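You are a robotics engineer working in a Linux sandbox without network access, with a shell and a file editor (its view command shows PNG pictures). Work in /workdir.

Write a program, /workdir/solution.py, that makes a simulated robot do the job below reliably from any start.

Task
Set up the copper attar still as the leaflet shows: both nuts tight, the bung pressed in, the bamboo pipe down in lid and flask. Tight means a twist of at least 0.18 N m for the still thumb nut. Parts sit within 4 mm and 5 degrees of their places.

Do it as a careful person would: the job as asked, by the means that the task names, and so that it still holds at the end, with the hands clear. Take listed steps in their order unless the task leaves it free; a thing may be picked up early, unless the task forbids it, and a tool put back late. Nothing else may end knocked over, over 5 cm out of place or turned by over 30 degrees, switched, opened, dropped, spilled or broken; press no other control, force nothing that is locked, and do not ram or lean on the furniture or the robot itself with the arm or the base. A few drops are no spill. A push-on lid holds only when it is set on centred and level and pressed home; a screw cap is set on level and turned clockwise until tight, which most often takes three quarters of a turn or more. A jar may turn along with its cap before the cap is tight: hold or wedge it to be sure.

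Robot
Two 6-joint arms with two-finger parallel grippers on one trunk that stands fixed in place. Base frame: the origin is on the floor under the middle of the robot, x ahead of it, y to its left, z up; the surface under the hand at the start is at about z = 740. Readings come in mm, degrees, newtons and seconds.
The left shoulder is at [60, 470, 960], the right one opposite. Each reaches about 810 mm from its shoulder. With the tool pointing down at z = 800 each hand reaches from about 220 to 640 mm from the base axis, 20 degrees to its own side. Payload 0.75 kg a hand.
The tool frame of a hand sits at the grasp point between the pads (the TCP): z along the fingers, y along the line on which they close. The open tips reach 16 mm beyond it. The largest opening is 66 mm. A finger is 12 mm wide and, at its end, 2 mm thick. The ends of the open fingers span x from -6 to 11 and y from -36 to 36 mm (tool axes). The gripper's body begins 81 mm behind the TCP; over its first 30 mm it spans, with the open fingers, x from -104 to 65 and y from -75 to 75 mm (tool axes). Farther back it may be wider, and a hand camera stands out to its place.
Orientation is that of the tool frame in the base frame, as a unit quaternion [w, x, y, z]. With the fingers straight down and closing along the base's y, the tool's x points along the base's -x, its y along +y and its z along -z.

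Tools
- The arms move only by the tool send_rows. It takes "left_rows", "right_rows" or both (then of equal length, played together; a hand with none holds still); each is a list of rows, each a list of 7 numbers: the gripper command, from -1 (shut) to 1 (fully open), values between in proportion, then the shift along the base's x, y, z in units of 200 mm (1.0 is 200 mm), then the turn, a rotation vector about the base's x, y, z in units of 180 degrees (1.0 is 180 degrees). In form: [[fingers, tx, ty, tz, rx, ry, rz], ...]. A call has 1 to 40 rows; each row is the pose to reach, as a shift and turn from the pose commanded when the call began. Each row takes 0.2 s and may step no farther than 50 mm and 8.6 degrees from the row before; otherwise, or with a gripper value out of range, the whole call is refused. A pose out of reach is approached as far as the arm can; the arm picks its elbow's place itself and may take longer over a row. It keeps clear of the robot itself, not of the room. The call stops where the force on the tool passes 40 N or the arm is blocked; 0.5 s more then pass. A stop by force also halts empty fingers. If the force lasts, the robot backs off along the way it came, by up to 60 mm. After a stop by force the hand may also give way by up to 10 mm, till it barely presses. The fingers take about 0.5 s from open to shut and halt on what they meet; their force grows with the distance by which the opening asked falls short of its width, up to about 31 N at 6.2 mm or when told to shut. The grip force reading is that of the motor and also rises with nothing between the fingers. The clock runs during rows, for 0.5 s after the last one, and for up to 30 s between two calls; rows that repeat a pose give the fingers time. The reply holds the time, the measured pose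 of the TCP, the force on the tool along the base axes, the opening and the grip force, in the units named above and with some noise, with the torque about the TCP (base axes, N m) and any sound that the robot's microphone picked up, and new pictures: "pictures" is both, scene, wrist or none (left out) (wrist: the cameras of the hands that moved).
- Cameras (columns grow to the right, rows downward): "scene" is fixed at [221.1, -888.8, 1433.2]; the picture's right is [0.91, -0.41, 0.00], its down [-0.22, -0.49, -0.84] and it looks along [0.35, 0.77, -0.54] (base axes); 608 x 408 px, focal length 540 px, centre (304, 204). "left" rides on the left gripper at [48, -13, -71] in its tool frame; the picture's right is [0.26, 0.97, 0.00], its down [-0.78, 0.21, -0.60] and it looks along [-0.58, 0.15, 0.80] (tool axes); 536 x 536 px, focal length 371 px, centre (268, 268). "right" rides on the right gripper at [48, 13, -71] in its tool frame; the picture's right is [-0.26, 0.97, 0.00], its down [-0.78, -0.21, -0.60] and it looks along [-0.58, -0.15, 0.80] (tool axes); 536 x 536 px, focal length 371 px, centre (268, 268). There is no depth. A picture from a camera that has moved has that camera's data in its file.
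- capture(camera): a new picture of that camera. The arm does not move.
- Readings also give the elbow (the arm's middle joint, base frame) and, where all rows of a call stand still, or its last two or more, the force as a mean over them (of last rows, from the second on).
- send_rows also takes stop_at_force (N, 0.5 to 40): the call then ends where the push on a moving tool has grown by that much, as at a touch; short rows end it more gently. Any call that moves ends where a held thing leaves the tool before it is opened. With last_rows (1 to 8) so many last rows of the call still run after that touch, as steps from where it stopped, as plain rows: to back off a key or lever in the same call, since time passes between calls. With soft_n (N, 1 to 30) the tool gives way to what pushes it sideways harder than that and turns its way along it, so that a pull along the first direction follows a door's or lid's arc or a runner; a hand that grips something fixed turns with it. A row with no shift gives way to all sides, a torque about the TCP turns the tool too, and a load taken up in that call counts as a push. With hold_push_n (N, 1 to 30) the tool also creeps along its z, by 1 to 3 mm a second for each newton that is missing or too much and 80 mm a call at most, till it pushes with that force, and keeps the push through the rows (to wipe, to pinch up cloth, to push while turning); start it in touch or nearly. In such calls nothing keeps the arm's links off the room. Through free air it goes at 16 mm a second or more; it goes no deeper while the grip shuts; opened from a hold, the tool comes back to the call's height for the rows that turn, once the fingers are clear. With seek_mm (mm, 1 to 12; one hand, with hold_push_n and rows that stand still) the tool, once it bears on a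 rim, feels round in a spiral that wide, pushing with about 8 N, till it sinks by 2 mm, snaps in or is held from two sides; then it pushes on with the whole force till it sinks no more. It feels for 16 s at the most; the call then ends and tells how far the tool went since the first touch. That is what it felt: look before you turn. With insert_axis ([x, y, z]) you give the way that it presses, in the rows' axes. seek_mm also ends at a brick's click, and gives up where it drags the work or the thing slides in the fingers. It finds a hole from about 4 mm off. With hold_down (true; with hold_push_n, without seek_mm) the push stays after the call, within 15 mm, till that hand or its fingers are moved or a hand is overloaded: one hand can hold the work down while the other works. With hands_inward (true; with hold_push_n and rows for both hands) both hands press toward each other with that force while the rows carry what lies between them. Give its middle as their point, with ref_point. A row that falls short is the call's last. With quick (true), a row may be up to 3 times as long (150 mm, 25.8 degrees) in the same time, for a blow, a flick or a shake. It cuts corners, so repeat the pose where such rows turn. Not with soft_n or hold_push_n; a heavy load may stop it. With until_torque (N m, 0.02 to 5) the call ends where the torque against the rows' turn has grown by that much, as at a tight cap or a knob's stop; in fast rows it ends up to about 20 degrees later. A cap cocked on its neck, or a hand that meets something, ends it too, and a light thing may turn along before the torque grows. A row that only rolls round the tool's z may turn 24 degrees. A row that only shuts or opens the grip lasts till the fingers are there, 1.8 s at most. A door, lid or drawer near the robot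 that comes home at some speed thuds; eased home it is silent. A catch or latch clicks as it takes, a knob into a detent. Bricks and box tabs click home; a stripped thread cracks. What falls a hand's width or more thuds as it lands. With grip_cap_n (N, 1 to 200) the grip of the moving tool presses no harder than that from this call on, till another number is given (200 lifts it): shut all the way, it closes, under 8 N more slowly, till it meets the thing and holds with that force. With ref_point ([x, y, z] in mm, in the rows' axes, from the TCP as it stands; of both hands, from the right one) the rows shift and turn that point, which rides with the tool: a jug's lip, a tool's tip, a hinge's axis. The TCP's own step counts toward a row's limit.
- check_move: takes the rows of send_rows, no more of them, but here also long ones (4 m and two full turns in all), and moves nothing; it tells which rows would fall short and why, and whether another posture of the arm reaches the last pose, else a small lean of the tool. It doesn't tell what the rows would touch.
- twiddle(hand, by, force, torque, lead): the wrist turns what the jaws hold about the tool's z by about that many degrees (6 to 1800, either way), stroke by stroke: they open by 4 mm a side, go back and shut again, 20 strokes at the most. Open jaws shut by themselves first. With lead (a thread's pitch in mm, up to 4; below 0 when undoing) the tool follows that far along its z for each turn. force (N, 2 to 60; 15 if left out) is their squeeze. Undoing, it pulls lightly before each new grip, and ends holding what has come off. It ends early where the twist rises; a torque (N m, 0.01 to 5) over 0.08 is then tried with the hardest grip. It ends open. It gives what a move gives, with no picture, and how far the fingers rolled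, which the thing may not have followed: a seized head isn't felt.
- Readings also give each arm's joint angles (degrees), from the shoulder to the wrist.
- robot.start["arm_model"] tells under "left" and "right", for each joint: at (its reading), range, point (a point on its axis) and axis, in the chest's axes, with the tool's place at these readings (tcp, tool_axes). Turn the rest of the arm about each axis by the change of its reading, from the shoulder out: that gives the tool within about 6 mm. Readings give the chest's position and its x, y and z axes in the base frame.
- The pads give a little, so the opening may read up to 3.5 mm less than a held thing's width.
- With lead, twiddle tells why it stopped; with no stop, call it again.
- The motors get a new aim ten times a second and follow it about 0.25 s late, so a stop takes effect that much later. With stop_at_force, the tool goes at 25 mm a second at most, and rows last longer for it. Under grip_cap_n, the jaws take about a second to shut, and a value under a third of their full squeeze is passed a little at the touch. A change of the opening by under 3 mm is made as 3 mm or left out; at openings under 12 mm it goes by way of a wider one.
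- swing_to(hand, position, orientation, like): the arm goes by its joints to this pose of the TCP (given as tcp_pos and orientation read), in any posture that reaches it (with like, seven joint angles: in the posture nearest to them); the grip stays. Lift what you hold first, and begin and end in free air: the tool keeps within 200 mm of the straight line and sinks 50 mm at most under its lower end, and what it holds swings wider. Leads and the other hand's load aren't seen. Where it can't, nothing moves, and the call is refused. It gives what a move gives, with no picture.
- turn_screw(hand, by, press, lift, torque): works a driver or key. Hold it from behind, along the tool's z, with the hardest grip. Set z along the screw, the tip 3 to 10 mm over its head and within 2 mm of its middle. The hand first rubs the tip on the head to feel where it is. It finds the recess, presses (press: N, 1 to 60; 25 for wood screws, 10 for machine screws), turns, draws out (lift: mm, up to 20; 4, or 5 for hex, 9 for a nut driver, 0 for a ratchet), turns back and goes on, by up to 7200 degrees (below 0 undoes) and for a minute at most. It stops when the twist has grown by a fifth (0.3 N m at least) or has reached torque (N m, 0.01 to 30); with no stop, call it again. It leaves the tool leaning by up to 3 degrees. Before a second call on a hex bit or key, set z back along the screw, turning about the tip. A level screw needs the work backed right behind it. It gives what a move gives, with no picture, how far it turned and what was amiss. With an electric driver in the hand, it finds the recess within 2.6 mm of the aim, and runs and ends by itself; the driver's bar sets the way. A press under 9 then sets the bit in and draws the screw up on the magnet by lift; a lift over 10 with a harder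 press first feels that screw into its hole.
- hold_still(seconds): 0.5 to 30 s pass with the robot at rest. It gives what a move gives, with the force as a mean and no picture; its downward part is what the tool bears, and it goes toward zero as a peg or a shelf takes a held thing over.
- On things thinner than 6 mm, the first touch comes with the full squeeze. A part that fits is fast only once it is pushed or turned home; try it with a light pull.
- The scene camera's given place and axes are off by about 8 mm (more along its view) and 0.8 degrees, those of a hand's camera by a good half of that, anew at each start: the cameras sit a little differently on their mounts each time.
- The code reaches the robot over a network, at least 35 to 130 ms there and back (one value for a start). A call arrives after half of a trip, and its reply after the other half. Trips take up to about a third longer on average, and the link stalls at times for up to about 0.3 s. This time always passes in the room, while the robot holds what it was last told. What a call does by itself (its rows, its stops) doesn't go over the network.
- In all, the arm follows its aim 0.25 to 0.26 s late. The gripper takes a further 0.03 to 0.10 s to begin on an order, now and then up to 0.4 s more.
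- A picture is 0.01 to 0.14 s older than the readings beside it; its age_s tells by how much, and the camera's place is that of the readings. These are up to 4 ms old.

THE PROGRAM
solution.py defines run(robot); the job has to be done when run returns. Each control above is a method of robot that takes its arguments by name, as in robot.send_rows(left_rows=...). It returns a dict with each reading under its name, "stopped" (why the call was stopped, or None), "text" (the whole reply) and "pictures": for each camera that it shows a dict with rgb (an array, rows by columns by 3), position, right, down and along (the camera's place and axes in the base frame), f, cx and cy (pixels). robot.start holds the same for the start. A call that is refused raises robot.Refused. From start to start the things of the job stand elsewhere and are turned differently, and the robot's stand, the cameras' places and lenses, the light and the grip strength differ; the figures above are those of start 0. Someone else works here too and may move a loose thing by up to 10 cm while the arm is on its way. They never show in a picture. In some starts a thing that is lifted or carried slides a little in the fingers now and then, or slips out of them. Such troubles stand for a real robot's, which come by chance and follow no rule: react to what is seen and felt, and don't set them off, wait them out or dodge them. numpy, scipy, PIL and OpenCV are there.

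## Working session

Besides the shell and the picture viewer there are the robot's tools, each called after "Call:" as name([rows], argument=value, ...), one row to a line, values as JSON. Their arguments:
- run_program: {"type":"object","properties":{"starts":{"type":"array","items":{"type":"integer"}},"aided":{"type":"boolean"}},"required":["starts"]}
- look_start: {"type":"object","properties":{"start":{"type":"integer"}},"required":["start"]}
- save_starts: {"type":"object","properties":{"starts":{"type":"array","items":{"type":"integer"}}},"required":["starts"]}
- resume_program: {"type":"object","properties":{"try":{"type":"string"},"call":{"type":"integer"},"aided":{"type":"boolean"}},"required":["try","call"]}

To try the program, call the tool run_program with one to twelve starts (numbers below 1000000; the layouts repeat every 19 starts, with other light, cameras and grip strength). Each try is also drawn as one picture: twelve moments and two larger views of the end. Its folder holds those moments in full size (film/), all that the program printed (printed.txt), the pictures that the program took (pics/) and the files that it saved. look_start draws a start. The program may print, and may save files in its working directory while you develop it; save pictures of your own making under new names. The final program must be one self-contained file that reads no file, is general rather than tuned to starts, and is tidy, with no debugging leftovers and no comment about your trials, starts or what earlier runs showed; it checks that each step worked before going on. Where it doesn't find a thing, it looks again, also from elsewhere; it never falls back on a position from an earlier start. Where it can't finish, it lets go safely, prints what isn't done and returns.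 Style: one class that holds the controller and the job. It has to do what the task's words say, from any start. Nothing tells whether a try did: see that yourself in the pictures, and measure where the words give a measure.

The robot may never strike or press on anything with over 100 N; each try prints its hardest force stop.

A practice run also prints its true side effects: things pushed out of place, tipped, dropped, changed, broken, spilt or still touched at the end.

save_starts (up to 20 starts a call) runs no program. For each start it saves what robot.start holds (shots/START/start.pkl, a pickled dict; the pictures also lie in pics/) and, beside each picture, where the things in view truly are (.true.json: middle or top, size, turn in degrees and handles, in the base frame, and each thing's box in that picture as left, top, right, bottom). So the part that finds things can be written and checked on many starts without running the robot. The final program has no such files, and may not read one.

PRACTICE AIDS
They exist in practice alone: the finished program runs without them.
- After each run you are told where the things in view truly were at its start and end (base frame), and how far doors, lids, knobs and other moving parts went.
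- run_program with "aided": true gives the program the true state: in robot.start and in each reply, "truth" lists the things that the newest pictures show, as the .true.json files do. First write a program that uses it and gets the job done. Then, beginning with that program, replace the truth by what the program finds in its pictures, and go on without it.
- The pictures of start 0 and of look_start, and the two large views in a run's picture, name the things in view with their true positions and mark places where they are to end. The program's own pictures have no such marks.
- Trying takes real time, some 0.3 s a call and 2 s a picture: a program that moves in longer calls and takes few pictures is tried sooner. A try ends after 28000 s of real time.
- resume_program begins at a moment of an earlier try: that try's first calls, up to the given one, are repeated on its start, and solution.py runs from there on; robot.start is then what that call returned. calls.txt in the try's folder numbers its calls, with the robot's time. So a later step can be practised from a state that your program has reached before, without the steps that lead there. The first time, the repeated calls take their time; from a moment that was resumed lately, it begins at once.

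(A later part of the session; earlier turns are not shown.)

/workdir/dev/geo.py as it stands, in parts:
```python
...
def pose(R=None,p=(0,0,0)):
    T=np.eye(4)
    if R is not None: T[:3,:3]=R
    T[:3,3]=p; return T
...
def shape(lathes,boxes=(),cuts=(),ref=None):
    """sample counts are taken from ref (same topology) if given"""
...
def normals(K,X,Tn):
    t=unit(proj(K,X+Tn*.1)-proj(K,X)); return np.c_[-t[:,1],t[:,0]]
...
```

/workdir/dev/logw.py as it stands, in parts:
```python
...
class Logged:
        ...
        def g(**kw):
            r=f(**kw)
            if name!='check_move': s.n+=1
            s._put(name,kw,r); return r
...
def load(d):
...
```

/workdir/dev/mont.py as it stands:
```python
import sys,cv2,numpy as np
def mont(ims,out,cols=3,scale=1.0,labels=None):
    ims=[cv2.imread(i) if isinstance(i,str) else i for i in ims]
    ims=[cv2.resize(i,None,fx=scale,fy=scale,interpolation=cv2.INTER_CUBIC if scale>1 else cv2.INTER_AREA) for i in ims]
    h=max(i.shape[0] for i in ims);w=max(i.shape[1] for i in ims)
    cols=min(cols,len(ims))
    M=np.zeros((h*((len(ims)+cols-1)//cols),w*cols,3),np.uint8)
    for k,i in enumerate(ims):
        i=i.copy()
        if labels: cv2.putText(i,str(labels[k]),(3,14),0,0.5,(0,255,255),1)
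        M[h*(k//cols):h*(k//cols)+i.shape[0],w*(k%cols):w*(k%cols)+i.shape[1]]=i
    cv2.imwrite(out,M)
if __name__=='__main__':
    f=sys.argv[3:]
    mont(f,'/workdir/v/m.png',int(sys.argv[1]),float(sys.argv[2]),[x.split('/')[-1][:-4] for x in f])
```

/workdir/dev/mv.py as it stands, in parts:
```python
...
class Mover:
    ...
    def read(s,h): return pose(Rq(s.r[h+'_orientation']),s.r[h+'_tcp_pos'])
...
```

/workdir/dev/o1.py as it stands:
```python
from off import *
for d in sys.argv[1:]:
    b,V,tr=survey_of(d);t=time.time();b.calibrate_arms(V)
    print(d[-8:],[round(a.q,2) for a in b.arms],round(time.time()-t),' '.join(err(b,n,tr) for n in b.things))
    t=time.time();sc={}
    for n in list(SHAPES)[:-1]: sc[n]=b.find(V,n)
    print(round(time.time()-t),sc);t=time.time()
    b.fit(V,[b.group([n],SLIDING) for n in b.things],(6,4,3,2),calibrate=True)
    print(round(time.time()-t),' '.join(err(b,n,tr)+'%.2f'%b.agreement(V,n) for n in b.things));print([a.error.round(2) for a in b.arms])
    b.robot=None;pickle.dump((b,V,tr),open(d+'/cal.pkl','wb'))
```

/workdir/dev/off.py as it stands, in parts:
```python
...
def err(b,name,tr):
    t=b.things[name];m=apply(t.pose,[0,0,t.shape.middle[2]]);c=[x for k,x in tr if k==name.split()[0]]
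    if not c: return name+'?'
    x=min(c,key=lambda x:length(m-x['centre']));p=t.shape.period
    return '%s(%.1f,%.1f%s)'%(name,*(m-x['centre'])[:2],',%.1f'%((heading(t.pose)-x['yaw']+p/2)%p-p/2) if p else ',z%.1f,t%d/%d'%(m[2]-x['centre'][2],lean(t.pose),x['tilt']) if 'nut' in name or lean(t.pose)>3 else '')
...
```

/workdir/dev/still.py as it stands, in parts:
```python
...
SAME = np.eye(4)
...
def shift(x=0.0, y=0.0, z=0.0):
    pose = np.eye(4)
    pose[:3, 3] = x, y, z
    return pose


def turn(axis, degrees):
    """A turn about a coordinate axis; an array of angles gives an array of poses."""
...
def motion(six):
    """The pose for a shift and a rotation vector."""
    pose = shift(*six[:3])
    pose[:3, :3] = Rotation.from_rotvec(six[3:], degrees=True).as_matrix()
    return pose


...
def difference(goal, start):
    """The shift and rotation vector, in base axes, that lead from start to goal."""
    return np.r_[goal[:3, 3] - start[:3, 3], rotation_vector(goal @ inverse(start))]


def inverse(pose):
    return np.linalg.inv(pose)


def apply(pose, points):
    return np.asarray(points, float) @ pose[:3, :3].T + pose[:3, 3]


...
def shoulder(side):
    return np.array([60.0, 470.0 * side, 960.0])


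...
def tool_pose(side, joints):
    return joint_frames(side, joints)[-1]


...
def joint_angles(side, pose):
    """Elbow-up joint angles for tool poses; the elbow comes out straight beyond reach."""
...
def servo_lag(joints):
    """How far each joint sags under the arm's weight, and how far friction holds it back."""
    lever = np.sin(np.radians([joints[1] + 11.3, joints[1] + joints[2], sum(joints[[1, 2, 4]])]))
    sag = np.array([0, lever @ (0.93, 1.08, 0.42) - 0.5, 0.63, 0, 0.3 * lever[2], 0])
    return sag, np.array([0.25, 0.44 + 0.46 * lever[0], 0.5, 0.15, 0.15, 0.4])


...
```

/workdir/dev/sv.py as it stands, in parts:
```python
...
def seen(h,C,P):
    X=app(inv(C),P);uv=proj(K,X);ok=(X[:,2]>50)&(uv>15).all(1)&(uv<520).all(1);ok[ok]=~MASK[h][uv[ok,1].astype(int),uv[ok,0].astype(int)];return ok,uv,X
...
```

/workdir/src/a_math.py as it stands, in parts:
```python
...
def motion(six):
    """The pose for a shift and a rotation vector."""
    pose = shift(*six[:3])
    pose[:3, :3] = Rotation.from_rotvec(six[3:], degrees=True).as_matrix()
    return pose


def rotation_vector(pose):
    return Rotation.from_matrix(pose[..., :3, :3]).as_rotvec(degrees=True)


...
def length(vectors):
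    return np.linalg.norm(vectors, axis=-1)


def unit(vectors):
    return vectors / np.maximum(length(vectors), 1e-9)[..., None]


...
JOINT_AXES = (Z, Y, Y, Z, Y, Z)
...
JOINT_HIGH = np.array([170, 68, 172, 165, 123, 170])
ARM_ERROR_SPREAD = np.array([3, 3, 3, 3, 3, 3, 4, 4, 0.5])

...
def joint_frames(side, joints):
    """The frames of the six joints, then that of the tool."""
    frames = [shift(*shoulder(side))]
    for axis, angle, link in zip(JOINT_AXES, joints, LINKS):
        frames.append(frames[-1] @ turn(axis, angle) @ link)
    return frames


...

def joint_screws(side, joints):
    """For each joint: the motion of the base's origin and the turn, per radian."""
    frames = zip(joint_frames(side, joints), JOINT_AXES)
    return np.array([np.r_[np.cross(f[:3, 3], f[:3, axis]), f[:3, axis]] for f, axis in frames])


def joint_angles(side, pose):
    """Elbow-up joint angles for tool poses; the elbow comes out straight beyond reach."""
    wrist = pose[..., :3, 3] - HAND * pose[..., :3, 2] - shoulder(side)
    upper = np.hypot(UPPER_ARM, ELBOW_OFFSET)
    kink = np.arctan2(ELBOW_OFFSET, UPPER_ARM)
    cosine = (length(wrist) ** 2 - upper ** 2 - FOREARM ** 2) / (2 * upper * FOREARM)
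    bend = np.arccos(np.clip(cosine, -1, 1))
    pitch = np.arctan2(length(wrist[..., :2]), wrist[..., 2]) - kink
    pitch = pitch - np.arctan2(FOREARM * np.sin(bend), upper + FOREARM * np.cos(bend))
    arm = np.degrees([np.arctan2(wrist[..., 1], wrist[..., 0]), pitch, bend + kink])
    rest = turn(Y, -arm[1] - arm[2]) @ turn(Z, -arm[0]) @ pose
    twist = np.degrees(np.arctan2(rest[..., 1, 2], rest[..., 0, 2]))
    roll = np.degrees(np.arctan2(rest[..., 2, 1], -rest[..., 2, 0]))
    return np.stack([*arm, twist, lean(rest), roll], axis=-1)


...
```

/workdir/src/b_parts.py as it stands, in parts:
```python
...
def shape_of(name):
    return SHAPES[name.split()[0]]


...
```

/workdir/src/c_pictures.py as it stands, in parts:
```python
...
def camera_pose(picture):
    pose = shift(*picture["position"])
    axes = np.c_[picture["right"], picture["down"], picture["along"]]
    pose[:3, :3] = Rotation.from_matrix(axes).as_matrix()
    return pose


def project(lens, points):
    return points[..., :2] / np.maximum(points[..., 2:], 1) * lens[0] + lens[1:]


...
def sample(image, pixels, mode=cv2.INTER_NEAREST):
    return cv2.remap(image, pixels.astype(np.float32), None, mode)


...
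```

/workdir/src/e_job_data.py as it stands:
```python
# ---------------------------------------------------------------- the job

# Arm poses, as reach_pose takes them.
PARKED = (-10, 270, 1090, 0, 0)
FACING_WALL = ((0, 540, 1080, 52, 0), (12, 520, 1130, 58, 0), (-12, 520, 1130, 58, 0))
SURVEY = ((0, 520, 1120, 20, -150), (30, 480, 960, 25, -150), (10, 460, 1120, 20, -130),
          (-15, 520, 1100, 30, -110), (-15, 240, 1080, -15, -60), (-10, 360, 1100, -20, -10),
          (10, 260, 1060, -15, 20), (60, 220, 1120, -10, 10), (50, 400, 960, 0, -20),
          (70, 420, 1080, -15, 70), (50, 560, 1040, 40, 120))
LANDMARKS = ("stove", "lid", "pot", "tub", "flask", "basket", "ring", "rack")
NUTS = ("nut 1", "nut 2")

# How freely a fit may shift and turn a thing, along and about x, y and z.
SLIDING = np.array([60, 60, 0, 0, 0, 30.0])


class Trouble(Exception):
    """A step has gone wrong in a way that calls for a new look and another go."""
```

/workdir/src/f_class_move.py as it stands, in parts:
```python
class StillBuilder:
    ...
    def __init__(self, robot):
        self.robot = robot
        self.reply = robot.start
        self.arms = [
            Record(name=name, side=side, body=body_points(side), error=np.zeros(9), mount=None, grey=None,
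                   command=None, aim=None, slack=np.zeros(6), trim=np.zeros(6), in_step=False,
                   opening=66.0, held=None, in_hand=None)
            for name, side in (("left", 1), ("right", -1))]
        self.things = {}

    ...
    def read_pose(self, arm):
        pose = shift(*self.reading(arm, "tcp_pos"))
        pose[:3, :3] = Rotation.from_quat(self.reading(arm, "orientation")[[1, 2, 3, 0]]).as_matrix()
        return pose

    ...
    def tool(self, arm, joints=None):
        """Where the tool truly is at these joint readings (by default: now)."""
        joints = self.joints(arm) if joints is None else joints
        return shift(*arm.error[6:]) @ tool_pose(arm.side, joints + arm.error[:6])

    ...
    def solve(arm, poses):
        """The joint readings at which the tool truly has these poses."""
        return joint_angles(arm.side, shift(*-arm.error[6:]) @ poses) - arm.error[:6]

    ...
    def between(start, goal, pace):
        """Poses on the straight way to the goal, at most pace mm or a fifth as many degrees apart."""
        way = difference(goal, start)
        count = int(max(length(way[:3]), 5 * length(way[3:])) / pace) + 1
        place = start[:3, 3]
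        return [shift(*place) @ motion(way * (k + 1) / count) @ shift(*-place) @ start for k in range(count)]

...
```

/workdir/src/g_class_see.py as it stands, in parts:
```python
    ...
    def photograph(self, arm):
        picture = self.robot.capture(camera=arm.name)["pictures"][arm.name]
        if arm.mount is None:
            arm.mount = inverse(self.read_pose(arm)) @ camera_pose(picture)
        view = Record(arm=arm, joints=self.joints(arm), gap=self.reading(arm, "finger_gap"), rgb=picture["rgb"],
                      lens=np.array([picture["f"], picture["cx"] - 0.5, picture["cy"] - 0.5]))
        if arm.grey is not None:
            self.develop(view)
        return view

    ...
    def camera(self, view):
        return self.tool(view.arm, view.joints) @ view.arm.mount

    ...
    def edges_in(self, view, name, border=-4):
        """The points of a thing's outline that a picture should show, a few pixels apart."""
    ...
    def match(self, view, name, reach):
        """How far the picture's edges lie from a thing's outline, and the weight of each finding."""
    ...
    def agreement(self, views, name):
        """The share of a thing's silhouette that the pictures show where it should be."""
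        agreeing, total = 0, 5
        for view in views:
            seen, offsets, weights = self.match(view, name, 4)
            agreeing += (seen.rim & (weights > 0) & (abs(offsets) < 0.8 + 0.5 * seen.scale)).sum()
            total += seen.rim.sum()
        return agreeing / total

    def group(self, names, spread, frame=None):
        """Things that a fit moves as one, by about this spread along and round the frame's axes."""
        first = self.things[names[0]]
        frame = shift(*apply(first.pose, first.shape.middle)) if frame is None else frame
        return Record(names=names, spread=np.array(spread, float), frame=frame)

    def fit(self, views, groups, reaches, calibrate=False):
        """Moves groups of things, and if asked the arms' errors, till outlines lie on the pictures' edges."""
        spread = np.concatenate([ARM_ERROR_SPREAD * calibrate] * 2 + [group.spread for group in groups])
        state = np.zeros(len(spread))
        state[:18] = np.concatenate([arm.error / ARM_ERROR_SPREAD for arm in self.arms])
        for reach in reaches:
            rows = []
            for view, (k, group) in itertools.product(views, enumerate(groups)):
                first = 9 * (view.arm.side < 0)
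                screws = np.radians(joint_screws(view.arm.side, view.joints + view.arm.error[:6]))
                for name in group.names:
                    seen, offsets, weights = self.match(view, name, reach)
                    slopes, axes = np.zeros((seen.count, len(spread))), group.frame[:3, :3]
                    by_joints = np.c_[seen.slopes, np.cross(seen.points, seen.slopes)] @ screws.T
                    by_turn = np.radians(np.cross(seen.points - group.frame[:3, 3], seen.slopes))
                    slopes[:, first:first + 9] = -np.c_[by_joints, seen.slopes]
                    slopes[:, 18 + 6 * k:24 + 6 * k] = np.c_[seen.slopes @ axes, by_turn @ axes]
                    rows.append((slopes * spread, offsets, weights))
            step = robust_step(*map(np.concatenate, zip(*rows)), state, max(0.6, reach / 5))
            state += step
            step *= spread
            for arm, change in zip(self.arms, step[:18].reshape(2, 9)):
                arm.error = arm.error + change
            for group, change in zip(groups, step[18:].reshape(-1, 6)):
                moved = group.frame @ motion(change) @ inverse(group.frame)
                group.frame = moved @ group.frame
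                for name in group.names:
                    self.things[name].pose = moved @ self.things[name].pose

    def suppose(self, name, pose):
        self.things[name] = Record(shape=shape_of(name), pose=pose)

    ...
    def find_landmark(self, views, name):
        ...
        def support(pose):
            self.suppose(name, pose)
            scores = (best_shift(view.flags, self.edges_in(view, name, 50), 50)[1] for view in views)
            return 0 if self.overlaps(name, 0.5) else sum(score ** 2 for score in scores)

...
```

```bash
cd /workdir/dev; export OMP_NUM_THREADS=1; cat > o4.py <<'E'
from off import *
out=[]
for st in (11,15,8,22):
    b,V,tr=pickle.load(open(f'/workdir/runs/012_start{st}/cal.pkl','rb'))
    if st==15: b.things['rack'].pose=b.things['rack'].pose@turn(Z,180)
    # true positions
    for n,t in b.things.items():
        x=[x for k,x in tr if k==n][0]
    names=[n for n in b.things if n not in('leaflet','pipe')]
    L=[e for e in load(f'/workdir/runs/012_start{st}') if e[1]=='capture'];L=L[3:14]+L[17:]
    for a in b.arms:
        M=[inverse(tool_pose(a.side,v.joints))@camera_pose(e[3]['pictures'][a.name]) for v,e in zip(V,L) if v.arm is a]
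        a.nom=M[0]@motion(np.mean([difference(inverse(M[0])@m,SAME) for m in M],0))
    for v,e in zip(V,L): v.joints=joint_angles(v.arm.side,camera_pose(e[3]['pictures'][v.arm.name])@inverse(v.arm.nom));v.C=b.camera(v)
    b.camera=lambda v:v.C
    rs=still.robust_step
    def spy(s,o,w,*a): spy.H=(s.T*w)@s;return rs(s,o,w,*a)
    still.robust_step=spy
    for it in range(3):
        for v in V:
            P={n:b.things[n].pose for n in names};sp=np.array([10,10,10,2,2,2]);g=b.group(names,sp,v.C);b.fit([v],[g],(8,5,3) if it==0 else (3,3));v.C=v.C@inverse(g.frame)@v.C;v.H=spy.H[18:,18:]/np.outer(sp,sp)
            for n in P: b.things[n].pose=P[n]
        b.fit(V,[b.group([n],SLIDING) for n in b.things],(3,))
    still.robust_step=rs
    print(st,' '.join(err(b,n,tr)+'%.2f'%b.agreement(V,n) for n in b.things))
    out+=[(st,v.arm.side,v.joints,v.arm.mount,v.C,v.H) for v in V]
pickle.dump(out,open('o4.pkl','wb'))
E
python3 o4.py
cat > o5.py <<'E'
from off import *
D=pickle.load(open('o4.pkl','rb'))
def model(s,q,x):
    S=shift(*shoulder(s));return S@motion(x[6:12])@inverse(S)@tool_pose(s,q+x[:6])@motion(x[12:18])
for nm,sig in (('base',[3]*6+[8,8,.5]+[1e-3]*9),('tool',[3]*6+[8,8,.5]+[1e-3]*3+[3]*3+[1]*3)):
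  print(nm)
  for st in (11,15,8,22):
    for s in (1,-1):
        vs=[d for d in D if d[:2]==(st,s)];U=[np.linalg.cholesky(np.linalg.inv(np.linalg.inv(d[5]+1e-3*np.eye(6))*4+np.diag([.1**2]*3+[.02**2]*3))).T for d in vs]
        f=lambda x:np.r_[np.concatenate([u@difference(inverse(d[4])@model(s,d[2],x)@d[3],SAME) for u,d in zip(U,vs)]),x/sig]
        o=least_squares(f,least_squares(f,np.zeros(18),x_scale=sig).x,loss='soft_l1',x_scale=sig)
        print(st,s,round(o.cost),' '.join('%.2f'%a for a in o.x[np.r_[:9,12:18]]))
E
python3 o5.py
```

```text
11 stove(6.7,2.7,-0.1)0.87 leaflet(6.9,3.3,-0.1)0.91 pot(5.2,2.9,0.8)0.73 lid(5.6,1.7,0.3)0.79 tub(8.2,3.1)0.93 flask(9.4,2.2)0.83 basket(4.9,1.9)0.86 ring(6.3,1.6)0.88 rack(8.7,1.9,0.2)0.81 pipe(8.5,1.7,0.3)0.73 sieve(4.8,2.4)0.87 holder(7.4,1.2,0.3)0.78 burner(4.5,1.8)0.80 bung(7.7,1.7)0.89
15 stove(8.2,-2.4,-0.2)0.89 leaflet(9.5,-2.3,-0.1)0.95 pot(8.3,-1.8,-0.3)0.73 lid(8.8,-1.6,-0.2)0.86 tub(6.8,-2.5)0.96 flask(7.2,-2.2)0.86 basket(9.4,-2.0)0.84 ring(8.4,-1.6)0.82 rack(7.1,-1.8,0.1)0.86 pipe(6.8,-1.8,0.1)0.73 sieve(9.2,-2.6)0.86 holder(7.8,-1.7,-0.2)0.83 burner(8.9,-2.2)0.84 bung(7.9,-1.6)0.95
8 stove(-4.9,1.0,0.1)0.85 leaflet(-4.6,1.9,-0.2)0.91 pot(-6.3,1.0,0.3)0.72 lid(-4.9,0.7,0.0)0.66 tub(-5.2,0.9)0.92 flask(-4.6,0.8)0.82 basket(-5.7,0.4)0.83 ring(-5.3,0.7)0.79 rack(-4.6,1.4,0.5)0.79 pipe(-4.8,1.6,0.5)0.74 sieve(-5.3,0.0)0.81 holder(-4.9,0.8,0.0)0.78 burner(-5.1,-0.1)0.77 bung(-4.6,1.0)0.73
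22 stove(-3.8,-3.7,-0.7)0.86 leaflet(-3.1,-6.5,-0.3)0.90 pot(-2.0,-4.0,-0.7)0.71 lid(-1.4,-2.7,-0.5)0.89 tub(-6.7,-4.1)0.96 flask(-7.6,-4.8)0.87 basket(0.1,-4.2)0.91 ring(-2.8,-2.4)0.84 rack(-7.0,-3.5,-0.1)0.83 pipe(-7.2,-3.1,-0.1)0.72 sieve(-1.1,-6.5)0.84 holder(-4.0,-2.4,-0.5)0.82 burner(-0.2,-3.1)0.84 bung(-5.8,-1.9)0.94
base
11 1 74 0.05 -0.10 0.20 1.17 -1.32 -1.59 -0.35 -0.63 -0.76 0.00 -0.00 0.00 0.00 0.00 -0.00
11 -1 41 0.73 0.19 -0.17 -1.41 -2.14 -0.34 0.47 0.81 -0.24 0.00 0.00 0.00 -0.00 0.00 -0.00
15 1 113 -0.04 0.06 -0.36 0.09 -1.55 -3.96 0.21 -1.07 -2.08 0.00 -0.00 0.00 0.00 0.00 -0.00
15 -1 93 -0.22 0.25 -0.33 -0.36 -1.99 -0.95 -1.08 2.00 -0.36 0.00 0.00 0.00 -0.00 0.00 -0.00
8 1 112 0.59 -0.19 0.21 -1.43 1.58 0.74 -0.48 0.54 -2.36 0.00 0.00 0.00 0.00 0.00 0.00
8 -1 56 -0.27 -0.08 0.19 1.20 1.15 1.85 -0.52 -0.76 -0.59 0.00 -0.00 0.00 0.00 0.00 0.00
22 1 81 -0.59 -0.16 0.18 0.56 -0.15 0.02 -0.67 -0.90 -2.11 0.00 0.00 0.00 0.00 0.00 0.00
22 -1 54 0.17 0.23 0.01 -1.85 1.73 0.29 -1.17 1.50 -0.27 0.00 0.00 0.00 -0.00 0.00 0.00
tool
11 1 29 -0.11 -0.24 0.22 1.15 -1.27 -1.55 0.58 0.56 -0.45 -0.25 0.09 0.50 0.19 0.17 -0.15
11 -1 20 0.77 0.19 -0.24 -1.39 -2.05 -0.30 0.96 0.57 -0.41 0.08 -0.31 -0.63 -0.12 0.13 -0.03
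15 1 71 -0.17 -0.13 -0.34 0.13 -1.46 -3.78 0.66 -0.58 -1.86 0.00 0.27 0.45 0.15 0.17 -0.27
15 -1 19 -0.17 0.21 -0.40 -0.33 -1.89 -0.83 -0.88 1.45 -0.14 0.30 -0.05 0.06 -0.09 0.22 -0.09
8 1 69 0.60 -0.24 0.26 -1.39 1.53 0.70 -1.12 0.09 -0.96 0.25 0.73 0.24 0.13 0.17 0.08
8 -1 18 -0.30 -0.09 0.07 1.23 1.26 1.66 -0.74 -0.69 -0.41 0.01 -0.19 0.13 -0.01 0.15 0.16
22 1 41 -0.59 -0.25 0.18 0.56 -0.11 0.04 -0.72 -0.96 -2.28 0.01 0.28 -0.34 0.07 0.18 0.00
22 -1 38 0.21 0.20 -0.06 -1.81 1.83 0.31 -0.86 0.90 -0.29 -0.24 0.22 -0.32 -0.04 0.15 0.03
```

```bash
cd /workdir/dev; export OMP_NUM_THREADS=1; python3 - <<'E'
s=open('o4.py').read()
s=s.replace("    out+=[(st,v.arm.side,v.joints,v.arm.mount,v.C,v.H) for v in V]","""    for v in V:
        ob=[]
        for k,n in enumerate(names):
            s,o,w=b.match(v,n,3);u=(w>0)&(np.arange(len(w))%2==0);ob.append((s.points[u],(s.pixels+s.normals*o[:,None])[u],s.normals[u],w[u],np.full(u.sum(),k)))
        out.append((st,v.arm.side,v.joints,v.arm.mount,v.C,v.H,v.lens,[np.concatenate(c) for c in zip(*ob)]))""").replace("    print(st,","    0 and print(st,")
open('o4.py','w').write(s)
E
python3 o4.py
cat > o5.py <<'E'
from off import *
D=pickle.load(open('o4.pkl','rb'))
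def model(s,q,x):
    sag,_=servo_lag(q)
    S=shift(*shoulder(s));return S@motion(x[6:12])@inverse(S)@tool_pose(s,q+x[:6]+x[22:28]*(q-[-20*s,20,70,0,80,0])/57)@motion(x[12:18])
z=1e-4
for nm,sig in (('tool',[3]*6+[8,8,3]+[z]*3+[1]*3+[.3]*3+[z]*10),('lens',[3]*6+[8,8,3]+[z]*3+[1]*3+[.3]*3+[5,3,3,3]+[z]*6),('gain',[3]*6+[8,8,3]+[z]*3+[1]*3+[.3]*3+[z]*4+[.5]*6),('base',[3]*6+[8,8,3]+[.5]*3+[1]*3+[.3]*3+[z]*10)):
  print(nm);sig=np.array(sig+[3]*24)
  for st in (11,15,8,22):
    for s in (1,-1):
        vs=[d for d in D if d[:2]==(st,s)];free=sig>z
        def f(y):
            x=np.zeros(len(sig));x[free]=y*sig[free];r=[];sh=np.c_[x[28:].reshape(-1,2),np.zeros(12)]
            for d in vs:
                P,q,n,w,k=d[7];X_=apply(inverse(model(s,d[2],x)@d[3]),P+sh[k]);u=X_[:,:2]/X_[:,2:];u=u*(1+x[21]/100*(u*u).sum(1))[:,None]*(d[6][0]+x[18])+d[6][1:]+x[19:21]
                r.append(((u-q)*n).sum(1)*np.sqrt(w))
            return np.r_[np.concatenate(r),y*.5]
        o=least_squares(f,np.zeros(free.sum()),loss='soft_l1',f_scale=.4);x=o.x*sig[free]
        print(st,s,round(o.cost),' '.join('%.2f'%a for a in x[8:-24]))
E
python3 o5.py
```

```text
tool
11 1 548 -0.56 -0.07 -0.04 0.36 0.16 0.19 -0.01
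11 -1 597 -1.03 0.32 -0.29 -0.82 -0.11 0.11 -0.00
15 1 671 -4.35 -0.07 0.12 0.18 0.07 0.21 -0.02
15 -1 480 2.27 0.58 0.09 0.85 -0.08 0.19 -0.01
8 1 760 -1.94 0.34 0.22 0.10 0.05 0.21 0.01
8 -1 499 -0.96 0.22 -0.15 0.28 -0.00 0.13 0.01
22 1 638 -2.97 -0.06 0.03 -0.61 0.01 0.22 0.00
22 -1 511 0.97 -0.11 0.37 -0.23 -0.05 0.18 0.00
lens
11 1 544 -0.58 -0.26 0.01 0.22 0.13 0.13 -0.01 0.09 0.15 0.66 -0.14
11 -1 591 -0.87 1.26 -0.07 -2.10 -0.10 0.01 -0.00 1.39 0.09 0.44 0.23
15 1 662 -3.98 0.85 0.10 -1.42 0.01 0.07 -0.02 1.52 0.47 1.02 0.18
15 -1 477 2.21 0.44 0.15 0.56 -0.06 0.13 -0.01 0.25 0.05 0.62 -0.12
8 1 753 -1.62 0.70 0.49 0.10 -0.01 0.26 0.01 0.47 0.87 -0.41 -0.19
8 -1 495 -0.71 0.52 -0.20 -0.48 0.06 0.04 0.01 0.71 -0.36 0.83 0.04
22 1 632 -2.56 0.56 0.04 -1.42 -0.02 0.17 0.00 1.08 0.31 0.34 0.02
22 -1 505 1.16 0.17 0.31 -1.20 0.03 0.03 0.00 0.83 -0.40 1.24 0.06
gain
11 1 541 0.44 0.02 0.01 0.04 0.17 0.17 -0.01 -0.06 -0.11 0.03 -0.44 0.06 0.00
11 -1 595 -0.69 0.13 -0.24 0.31 -0.10 0.14 -0.00 0.02 -0.01 -0.04 -0.11 -0.13 0.02
15 1 657 -1.85 0.05 0.00 1.21 0.05 0.18 -0.02 -0.01 -0.31 -0.09 0.32 -0.09 0.01
15 -1 475 1.67 0.62 0.06 0.69 -0.08 0.19 -0.01 -0.03 0.01 0.09 0.05 0.00 -0.01
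8 1 747 -0.48 0.48 0.20 0.37 0.04 0.20 0.01 -0.01 -0.19 -0.01 -9.40 -0.03 0.00
8 -1 484 0.24 0.33 -0.20 1.92 0.01 0.12 0.01 0.03 -0.22 0.01 -6.02 -0.19 0.01
22 1 625 -1.18 -0.15 0.14 0.64 0.01 0.21 0.00 0.03 -0.16 -0.03 6.69 -0.09 0.01
22 -1 502 0.38 -0.04 0.26 0.15 -0.04 0.16 0.00 0.05 0.02 0.10 1.35 -0.03 0.00
base
11 1 527 0.55 0.08 0.33 -0.00 0.03 -0.19 0.29 0.13 0.18 -0.01
11 -1 578 0.36 -0.30 0.31 0.02 0.64 -0.16 -0.40 -0.06 0.03 -0.00
15 1 504 0.48 0.10 0.83 -0.00 0.32 -0.16 0.64 0.03 0.14 -0.02
15 -1 473 1.44 -0.02 -0.15 -0.00 0.56 0.07 0.84 -0.09 0.19 -0.01
8 1 646 1.27 -0.09 0.54 0.01 0.37 0.12 0.21 0.06 0.20 0.01
8 -1 490 0.59 -0.11 0.24 -0.01 0.45 -0.10 0.64 0.01 0.08 0.01
22 1 582 -0.11 0.09 0.48 -0.02 0.18 -0.00 -0.13 0.01 0.16 0.00
22 -1 472 0.04 -0.15 -0.20 0.01 -0.01 0.26 0.04 -0.04 0.14 0.00
```

```bash
cd /workdir/dev; export OMP_NUM_THREADS=1; python3 - <<'E'
s=open('o5.py').read()
s=s.replace("x[22:28]*(q-[-20*s,20,70,0,80,0])/57","x[22:28]*np.array([np.sin(np.radians(q[0])),sag[1]-1,np.sin(np.radians(q[1]+q[2]))*.78+.22*sag[4]/.3-.8,0,sag[4]/.3,q[5]/57])")
i=s.index("for nm,sig");j=s.index("\n",i)
s=s[:i]+"B=[3]*6+[8,8,3]+[.8,.8,z]+[1]*3+[.3,.3,z]\nfor nm,sig in (('base+sag',B+[z]*4+[.5,.5,.5,z,.5,.5]),('base+lens',B+[3,2,2,z]+[z]*6)):"+s[j:]
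open('o6.py','w').write(s)
E
python3 o6.py
```

```text
base+sag
11 1 522 1.36 0.09 0.34 0.07 -0.20 0.21 0.13 0.17 -0.08 -0.10 0.37 -0.10 0.00
11 -1 573 -0.31 -0.29 0.31 0.49 -0.17 -0.57 -0.05 0.06 0.03 0.12 -0.61 0.11 0.02
15 1 493 1.32 0.10 0.82 0.51 -0.17 0.67 0.03 0.09 -0.02 -0.17 0.35 -0.05 -0.01
15 -1 466 1.95 0.02 -0.18 0.53 0.01 1.20 -0.08 0.21 -0.02 -0.06 -0.38 0.18 0.00
8 1 632 3.06 -0.12 0.54 0.44 0.16 1.01 0.06 0.20 -0.04 -0.16 -0.12 0.17 0.00
8 -1 467 2.80 -0.07 0.20 0.46 -0.27 2.10 0.02 0.09 0.03 -0.16 -0.40 0.32 0.01
22 1 576 1.76 0.09 0.47 0.21 -0.04 0.92 -0.00 0.15 -0.00 -0.13 0.39 0.05 0.01
22 -1 462 1.35 -0.15 -0.21 0.12 0.20 1.08 -0.02 0.12 0.09 -0.09 -0.16 0.17 0.01
base+lens
11 1 523 0.68 0.12 0.36 -0.30 -0.08 0.48 0.09 0.13 -0.48 0.15 0.53
11 -1 577 0.36 -0.29 0.30 0.85 -0.15 -0.53 -0.06 0.04 0.27 -0.07 -0.15
15 1 500 0.34 0.09 0.82 0.29 -0.09 0.10 -0.02 0.05 0.27 0.30 0.87
15 -1 472 1.50 -0.01 -0.14 0.54 0.12 0.52 -0.08 0.13 0.20 0.07 0.53
8 1 640 1.37 -0.13 0.52 0.75 0.39 -0.83 -0.05 0.09 0.94 0.93 1.09
8 -1 487 0.70 -0.11 0.24 0.37 -0.22 0.30 0.07 0.01 0.16 -0.34 0.72
22 1 579 -0.02 0.07 0.49 0.24 -0.03 -0.77 -0.03 0.07 0.49 0.10 0.81
22 -1 469 0.10 -0.14 -0.21 0.19 0.17 -0.69 0.03 0.04 0.67 -0.41 0.90
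```

```bash
cd /workdir/src; python3 - <<'E'
import re
def sub(f,a,b,c=1):
    s=open(f).read();assert a in s,(f,a);open(f,'w').write(s.replace(a,b,c))
sub('a_math.py','''ARM_ERROR_SPREAD = np.array([3, 3, 3, 3, 3, 3, 4, 4, 0.5])''','''# How far the readings may be off: the joints' zeros, the arm's foot, the fingers on the wrist.
ARM_ERROR_SPREAD = np.array([1, 1, 1, 3, 3, 3, 4, 4, 1.5, 0.6, 0.6, 0.1, 0.4, 0.3, 0.5, 0.1, 0.2, 0.1])''')
sub('a_math.py','''Rotation.from_rotvec(six[3:], degrees=True).as_matrix()''','''cv2.Rodrigues(np.radians(six[3:]))[0]''')
sub('a_math.py','''def rotation_vector(''','''def about(point, move):
    """The same move, with its turn made round a point."""
    return shift(*point) @ move @ shift(*np.negative(point))


def rotation_vector(''')
sub('f_class_move.py','error=np.zeros(9), mount=None, grey=None,','error=np.zeros(18), foot=SAME, tip=SAME,\n                   nominal=None, mount=None, grey=None,')
sub('f_class_move.py','shift(*arm.error[6:]) @ tool_pose(arm.side, joints + arm.error[:6])','arm.foot @ tool_pose(arm.side, joints + arm.error[:6]) @ arm.tip')
sub('f_class_move.py','shift(*-arm.error[6:]) @ poses)','inverse(arm.foot) @ poses @ inverse(arm.tip))')
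sub('f_class_move.py','''        place = start[:3, 3]
        return [shift(*place) @ motion(way * (k + 1) / count) @ shift(*-place) @ start for k in range(count)]''','''        return [about(start[:3, 3], motion(way * (k + 1) / count)) @ start for k in range(count)]''')
sub('g_class_see.py','''            arm.mount = inverse(self.read_pose(arm)) @ camera_pose(picture)
        view = Record(arm=arm, joints=self.joints(arm), gap''','''            arm.mount = arm.nominal = inverse(self.read_pose(arm)) @ camera_pose(picture)
        joints = joint_angles(arm.side, camera_pose(picture) @ inverse(arm.nominal))
        view = Record(arm=arm, joints=joints, gap''')
sub('g_class_see.py','state[:18]','state[:36]')
sub('g_class_see.py','''                first = 9 * (view.arm.side < 0)
                screws = np.radians(joint_screws(view.arm.side, view.joints + view.arm.error[:6]))
''','''                arm, first = view.arm, 18 * (view.arm.side < 0)
                screws = np.vstack([joint_screws(arm.side, view.joints + arm.error[:6]),
                                    frame_screws(shift(*shoulder(arm.side))),
                                    frame_screws(self.tool(arm, view.joints))])
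''')
s=open('g_class_see.py').read()
i=s.index("                    slopes, axes = ");j=s.index("                    rows.append")
s=s[:i]+'''                    pull = np.c_[seen.slopes, np.cross(seen.points, seen.slopes)]
                    slopes = np.zeros((seen.count, len(spread)))
                    slopes[:, first:first + 18] = -pull @ screws.T
                    slopes[:, 36 + 6 * k:42 + 6 * k] = pull @ frame_screws(group.frame).T
'''+s[j:]
s=s.replace('''step[:18].reshape(2, 9)):
                arm.error = arm.error + change
''','''step[:36].reshape(2, 18)):
                arm.error = arm.error + change
                arm.foot, arm.tip = about(shoulder(arm.side), motion(arm.error[6:12])), motion(arm.error[12:])
''').replace("step[18:].reshape","step[36:].reshape")
open('g_class_see.py','w').write(s)
s=open('a_math.py').read()
i=s.index("def joint_screws");j=s.index("def joint_angles")
s=s[:i]+'''def frame_screws(frame):
    """The motions, as seen at the base's origin, for a mm along and a degree round a frame's axes."""
    axes = frame[:3, :3].T
    return np.vstack([np.c_[axes, 0 * axes], np.radians(np.c_[np.cross(frame[:3, 3], axes), axes])])


def joint_screws(side, joints):
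    frames = zip(joint_frames(side, joints), JOINT_AXES)
    return np.array([frame_screws(frame)[3 + axis] for frame, axis in frames])


'''+s[j:]
open('a_math.py','w').write(s)
sub('e_job_data.py',', "ring", "rack")',', "ring")')
sub('g_class_see.py','''        for view in views:
            guesses +=''','''        for view in views[::2]:
            guesses +=''')
sub('g_class_see.py','''            self.suppose(name, pose)
            self.fit(views, [self.group([name], SLIDING)], (8, 4))
            results.append((self.agreement(views, name), self.things[name].pose))''','''          for flip in (0,180)[:1+(name in('rack','pipe'))]:
            self.suppose(name, pose@turn(Z,flip))
            self.fit(views, [self.group([name], SLIDING)], (8, 4))
            results.append((self.agreement(views, name), self.things[name].pose))''')
E
cat > ../dev/sub.py <<'E'
import os
os.chdir('/workdir/src')
def sub(f,a,b,c=1):
    f=[x for x in os.listdir('.') if x.startswith(f) and x.endswith('.py')][0]
    s=open(f).read();assert a in s,(f,a);open(f,'w').write(s.replace(a,b,c))
def cut(f,a,z,b):
    "replace from a up to (not including) z"
    f=[x for x in os.listdir('.') if x.startswith(f) and x.endswith('.py')][0]
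    s=open(f).read();i=s.index(a);j=s.index(z,i+1) if z else len(s);open(f,'w').write(s[:i]+b+s[j:])
E
cat >> ../dev/off.py <<'E'
def closeups(items,name,per=4,size=440,dots=True,also=()):
    "items: (b,view); the nearest well-seen views of a part, from different sides"
    c=[]
    for b,v in items:
        for n in b.things:
            if n.split()[0]!=name: continue
            t=b.things[n];C=b.camera(v);P=apply(inverse(C)@t.pose,t.shape.points);uv=project(v.lens,P);ok=sample(v.flags,uv[:,None])[:,0]>0;e=apply(inverse(t.pose),C[:3,3])-t.shape.middle
            if not t.shape.period: e=np.array([length(e[:2]),0,e[2]])
            c.append((ok.mean()**4/length(e),unit(e),b,v,uv,n))
    c.sort(key=lambda a:-a[0]);ch=[];ims=[]
    for a in c:
        if all(a[1]@x[1]<.97 for x in ch) and len(ch)<per: ch.append(a)
    for _,_,b,v,uv,n in ch:
        uv=uv.clip(0,535);m=(uv.max(0)+uv.min(0))/2;sc=size/np.ptp(uv,axis=0).max()/1.2
        A=np.array([[-sc,0,size/2+sc*m[0]],[0,-sc,size/2+sc*m[1]]]);im=cv2.warpAffine(v.rgb[...,::-1],A,(size,size),flags=cv2.INTER_CUBIC)
        for k in (n,*also):
            s=b.edges_in(v,k)
            for (x,y),rim in zip(s.pixels@A[:,:2].T+A[:,2],s.rim): dots and cv2.circle(im,(int(x*8),int(y*8)),6,(0,255,0) if rim else (255,255,0),-1,16,3)
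        ims.append(im)
    return ims
E
../dev/build.sh; cd ../dev; export OMP_NUM_THREADS=1; (python3 o1.py /workdir/runs/012_start11 /workdir/runs/012_start15 & python3 o1.py /workdir/runs/012_start8 /workdir/runs/012_start22; wait) | grep leaflet\(
cat > o7.py <<'E'
from off import *
it=[]
for st in (11,15,8,22):
    b,V,tr=pickle.load(open(f'/workdir/runs/012_start{st}/cal.pkl','rb'))
    for n,t in b.things.items(): t.shape=shape_of(n)
    d=b.things['ring'].pose[:2,3]-[x for k,x in tr if k=='ring'][0]['centre'][:2]
    for i,x in enumerate([x for k,x in tr if k=='nut']): b.suppose(f'nut {i}',shift(*d)@shift(*x['centre'])@turn(Z,x['yaw'])@turn(X,x['tilt'])@shift(z=-8))
    it+=[(b,v) for v in V]
mont(closeups(it,'nut',10,370,False)+closeups(it,'pot',5,370)+closeups(it,'pipe',5,370),'../v/m.png',5)
E
python3 o7.py
```

```text
965 solution.py
5 stove(5.2,1.5,-0.2)0.87 leaflet(5.7,1.6,-0.2)0.85 pot(4.5,1.9,0.7)0.75 lid(4.2,0.8,0.3)0.80 tub(6.5,1.6)0.93 flask(7.8,0.8)0.81 basket(3.3,1.0)0.84 ring(4.8,0.5)0.85 rack(6.9,0.4,0.1)0.81 pipe(6.6,0.1,0.2)0.73 sieve(3.8,1.9)0.87 holder(5.7,0.2,0.2)0.78 burner(2.7,1.1)0.79 bung(6.0,0.6)0.90
5 stove(7.8,-0.3,0.1)0.89 leaflet(2.5,171.2,0.5)0.51 pot(6.9,1.0,-0.1)0.74 lid(6.6,-0.1,0.1)0.87 tub(8.1,-0.9)0.96 flask(9.2,-1.0)0.87 basket(6.1,0.6)0.84 ring(7.3,-0.4)0.83 rack(8.1,-1.1,0.3)0.87 pipe(8.0,-1.2,0.3)0.75 sieve(6.7,0.7)0.85 holder(7.3,-0.8,0.1)0.83 burner(6.3,0.3)0.85 bung(8.0,-0.4)0.95
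5 stove(-5.0,0.6,0.1)0.86 leaflet(-4.7,1.9,-0.2)0.90 pot(-5.9,1.5,0.4)0.73 lid(-5.4,0.8,-0.0)0.65 tub(-5.1,0.2)0.92 flask(-4.1,0.1)0.83 basket(-5.4,1.3)0.83 ring(-5.7,0.2)0.81 rack(-4.8,0.5,0.5)0.79 pipe(-5.0,0.4,0.5)0.76 sieve(-5.7,0.6)0.80 holder(-5.1,0.1,0.0)0.78 burner(-5.7,0.5)0.76 bung(-4.8,0.0)0.72
5 stove(-3.1,-2.3,-0.5)0.86 leaflet(-2.6,-4.3,-0.2)0.90 pot(-1.7,-2.3,-0.5)0.73 lid(-1.6,-1.6,-0.3)0.89 tub(-4.9,-2.8)0.95 flask(-5.0,-3.5)0.87 basket(-0.2,-2.0)0.91 ring(-2.6,-1.5)0.83 rack(-5.0,-2.8,0.1)0.82 pipe(-5.2,-2.7,0.1)0.72 sieve(-0.8,-4.0)0.84 holder(-3.2,-1.8,-0.3)0.82 burner(-1.2,-1.6)0.83 bung(-4.5,-1.6)0.94
```

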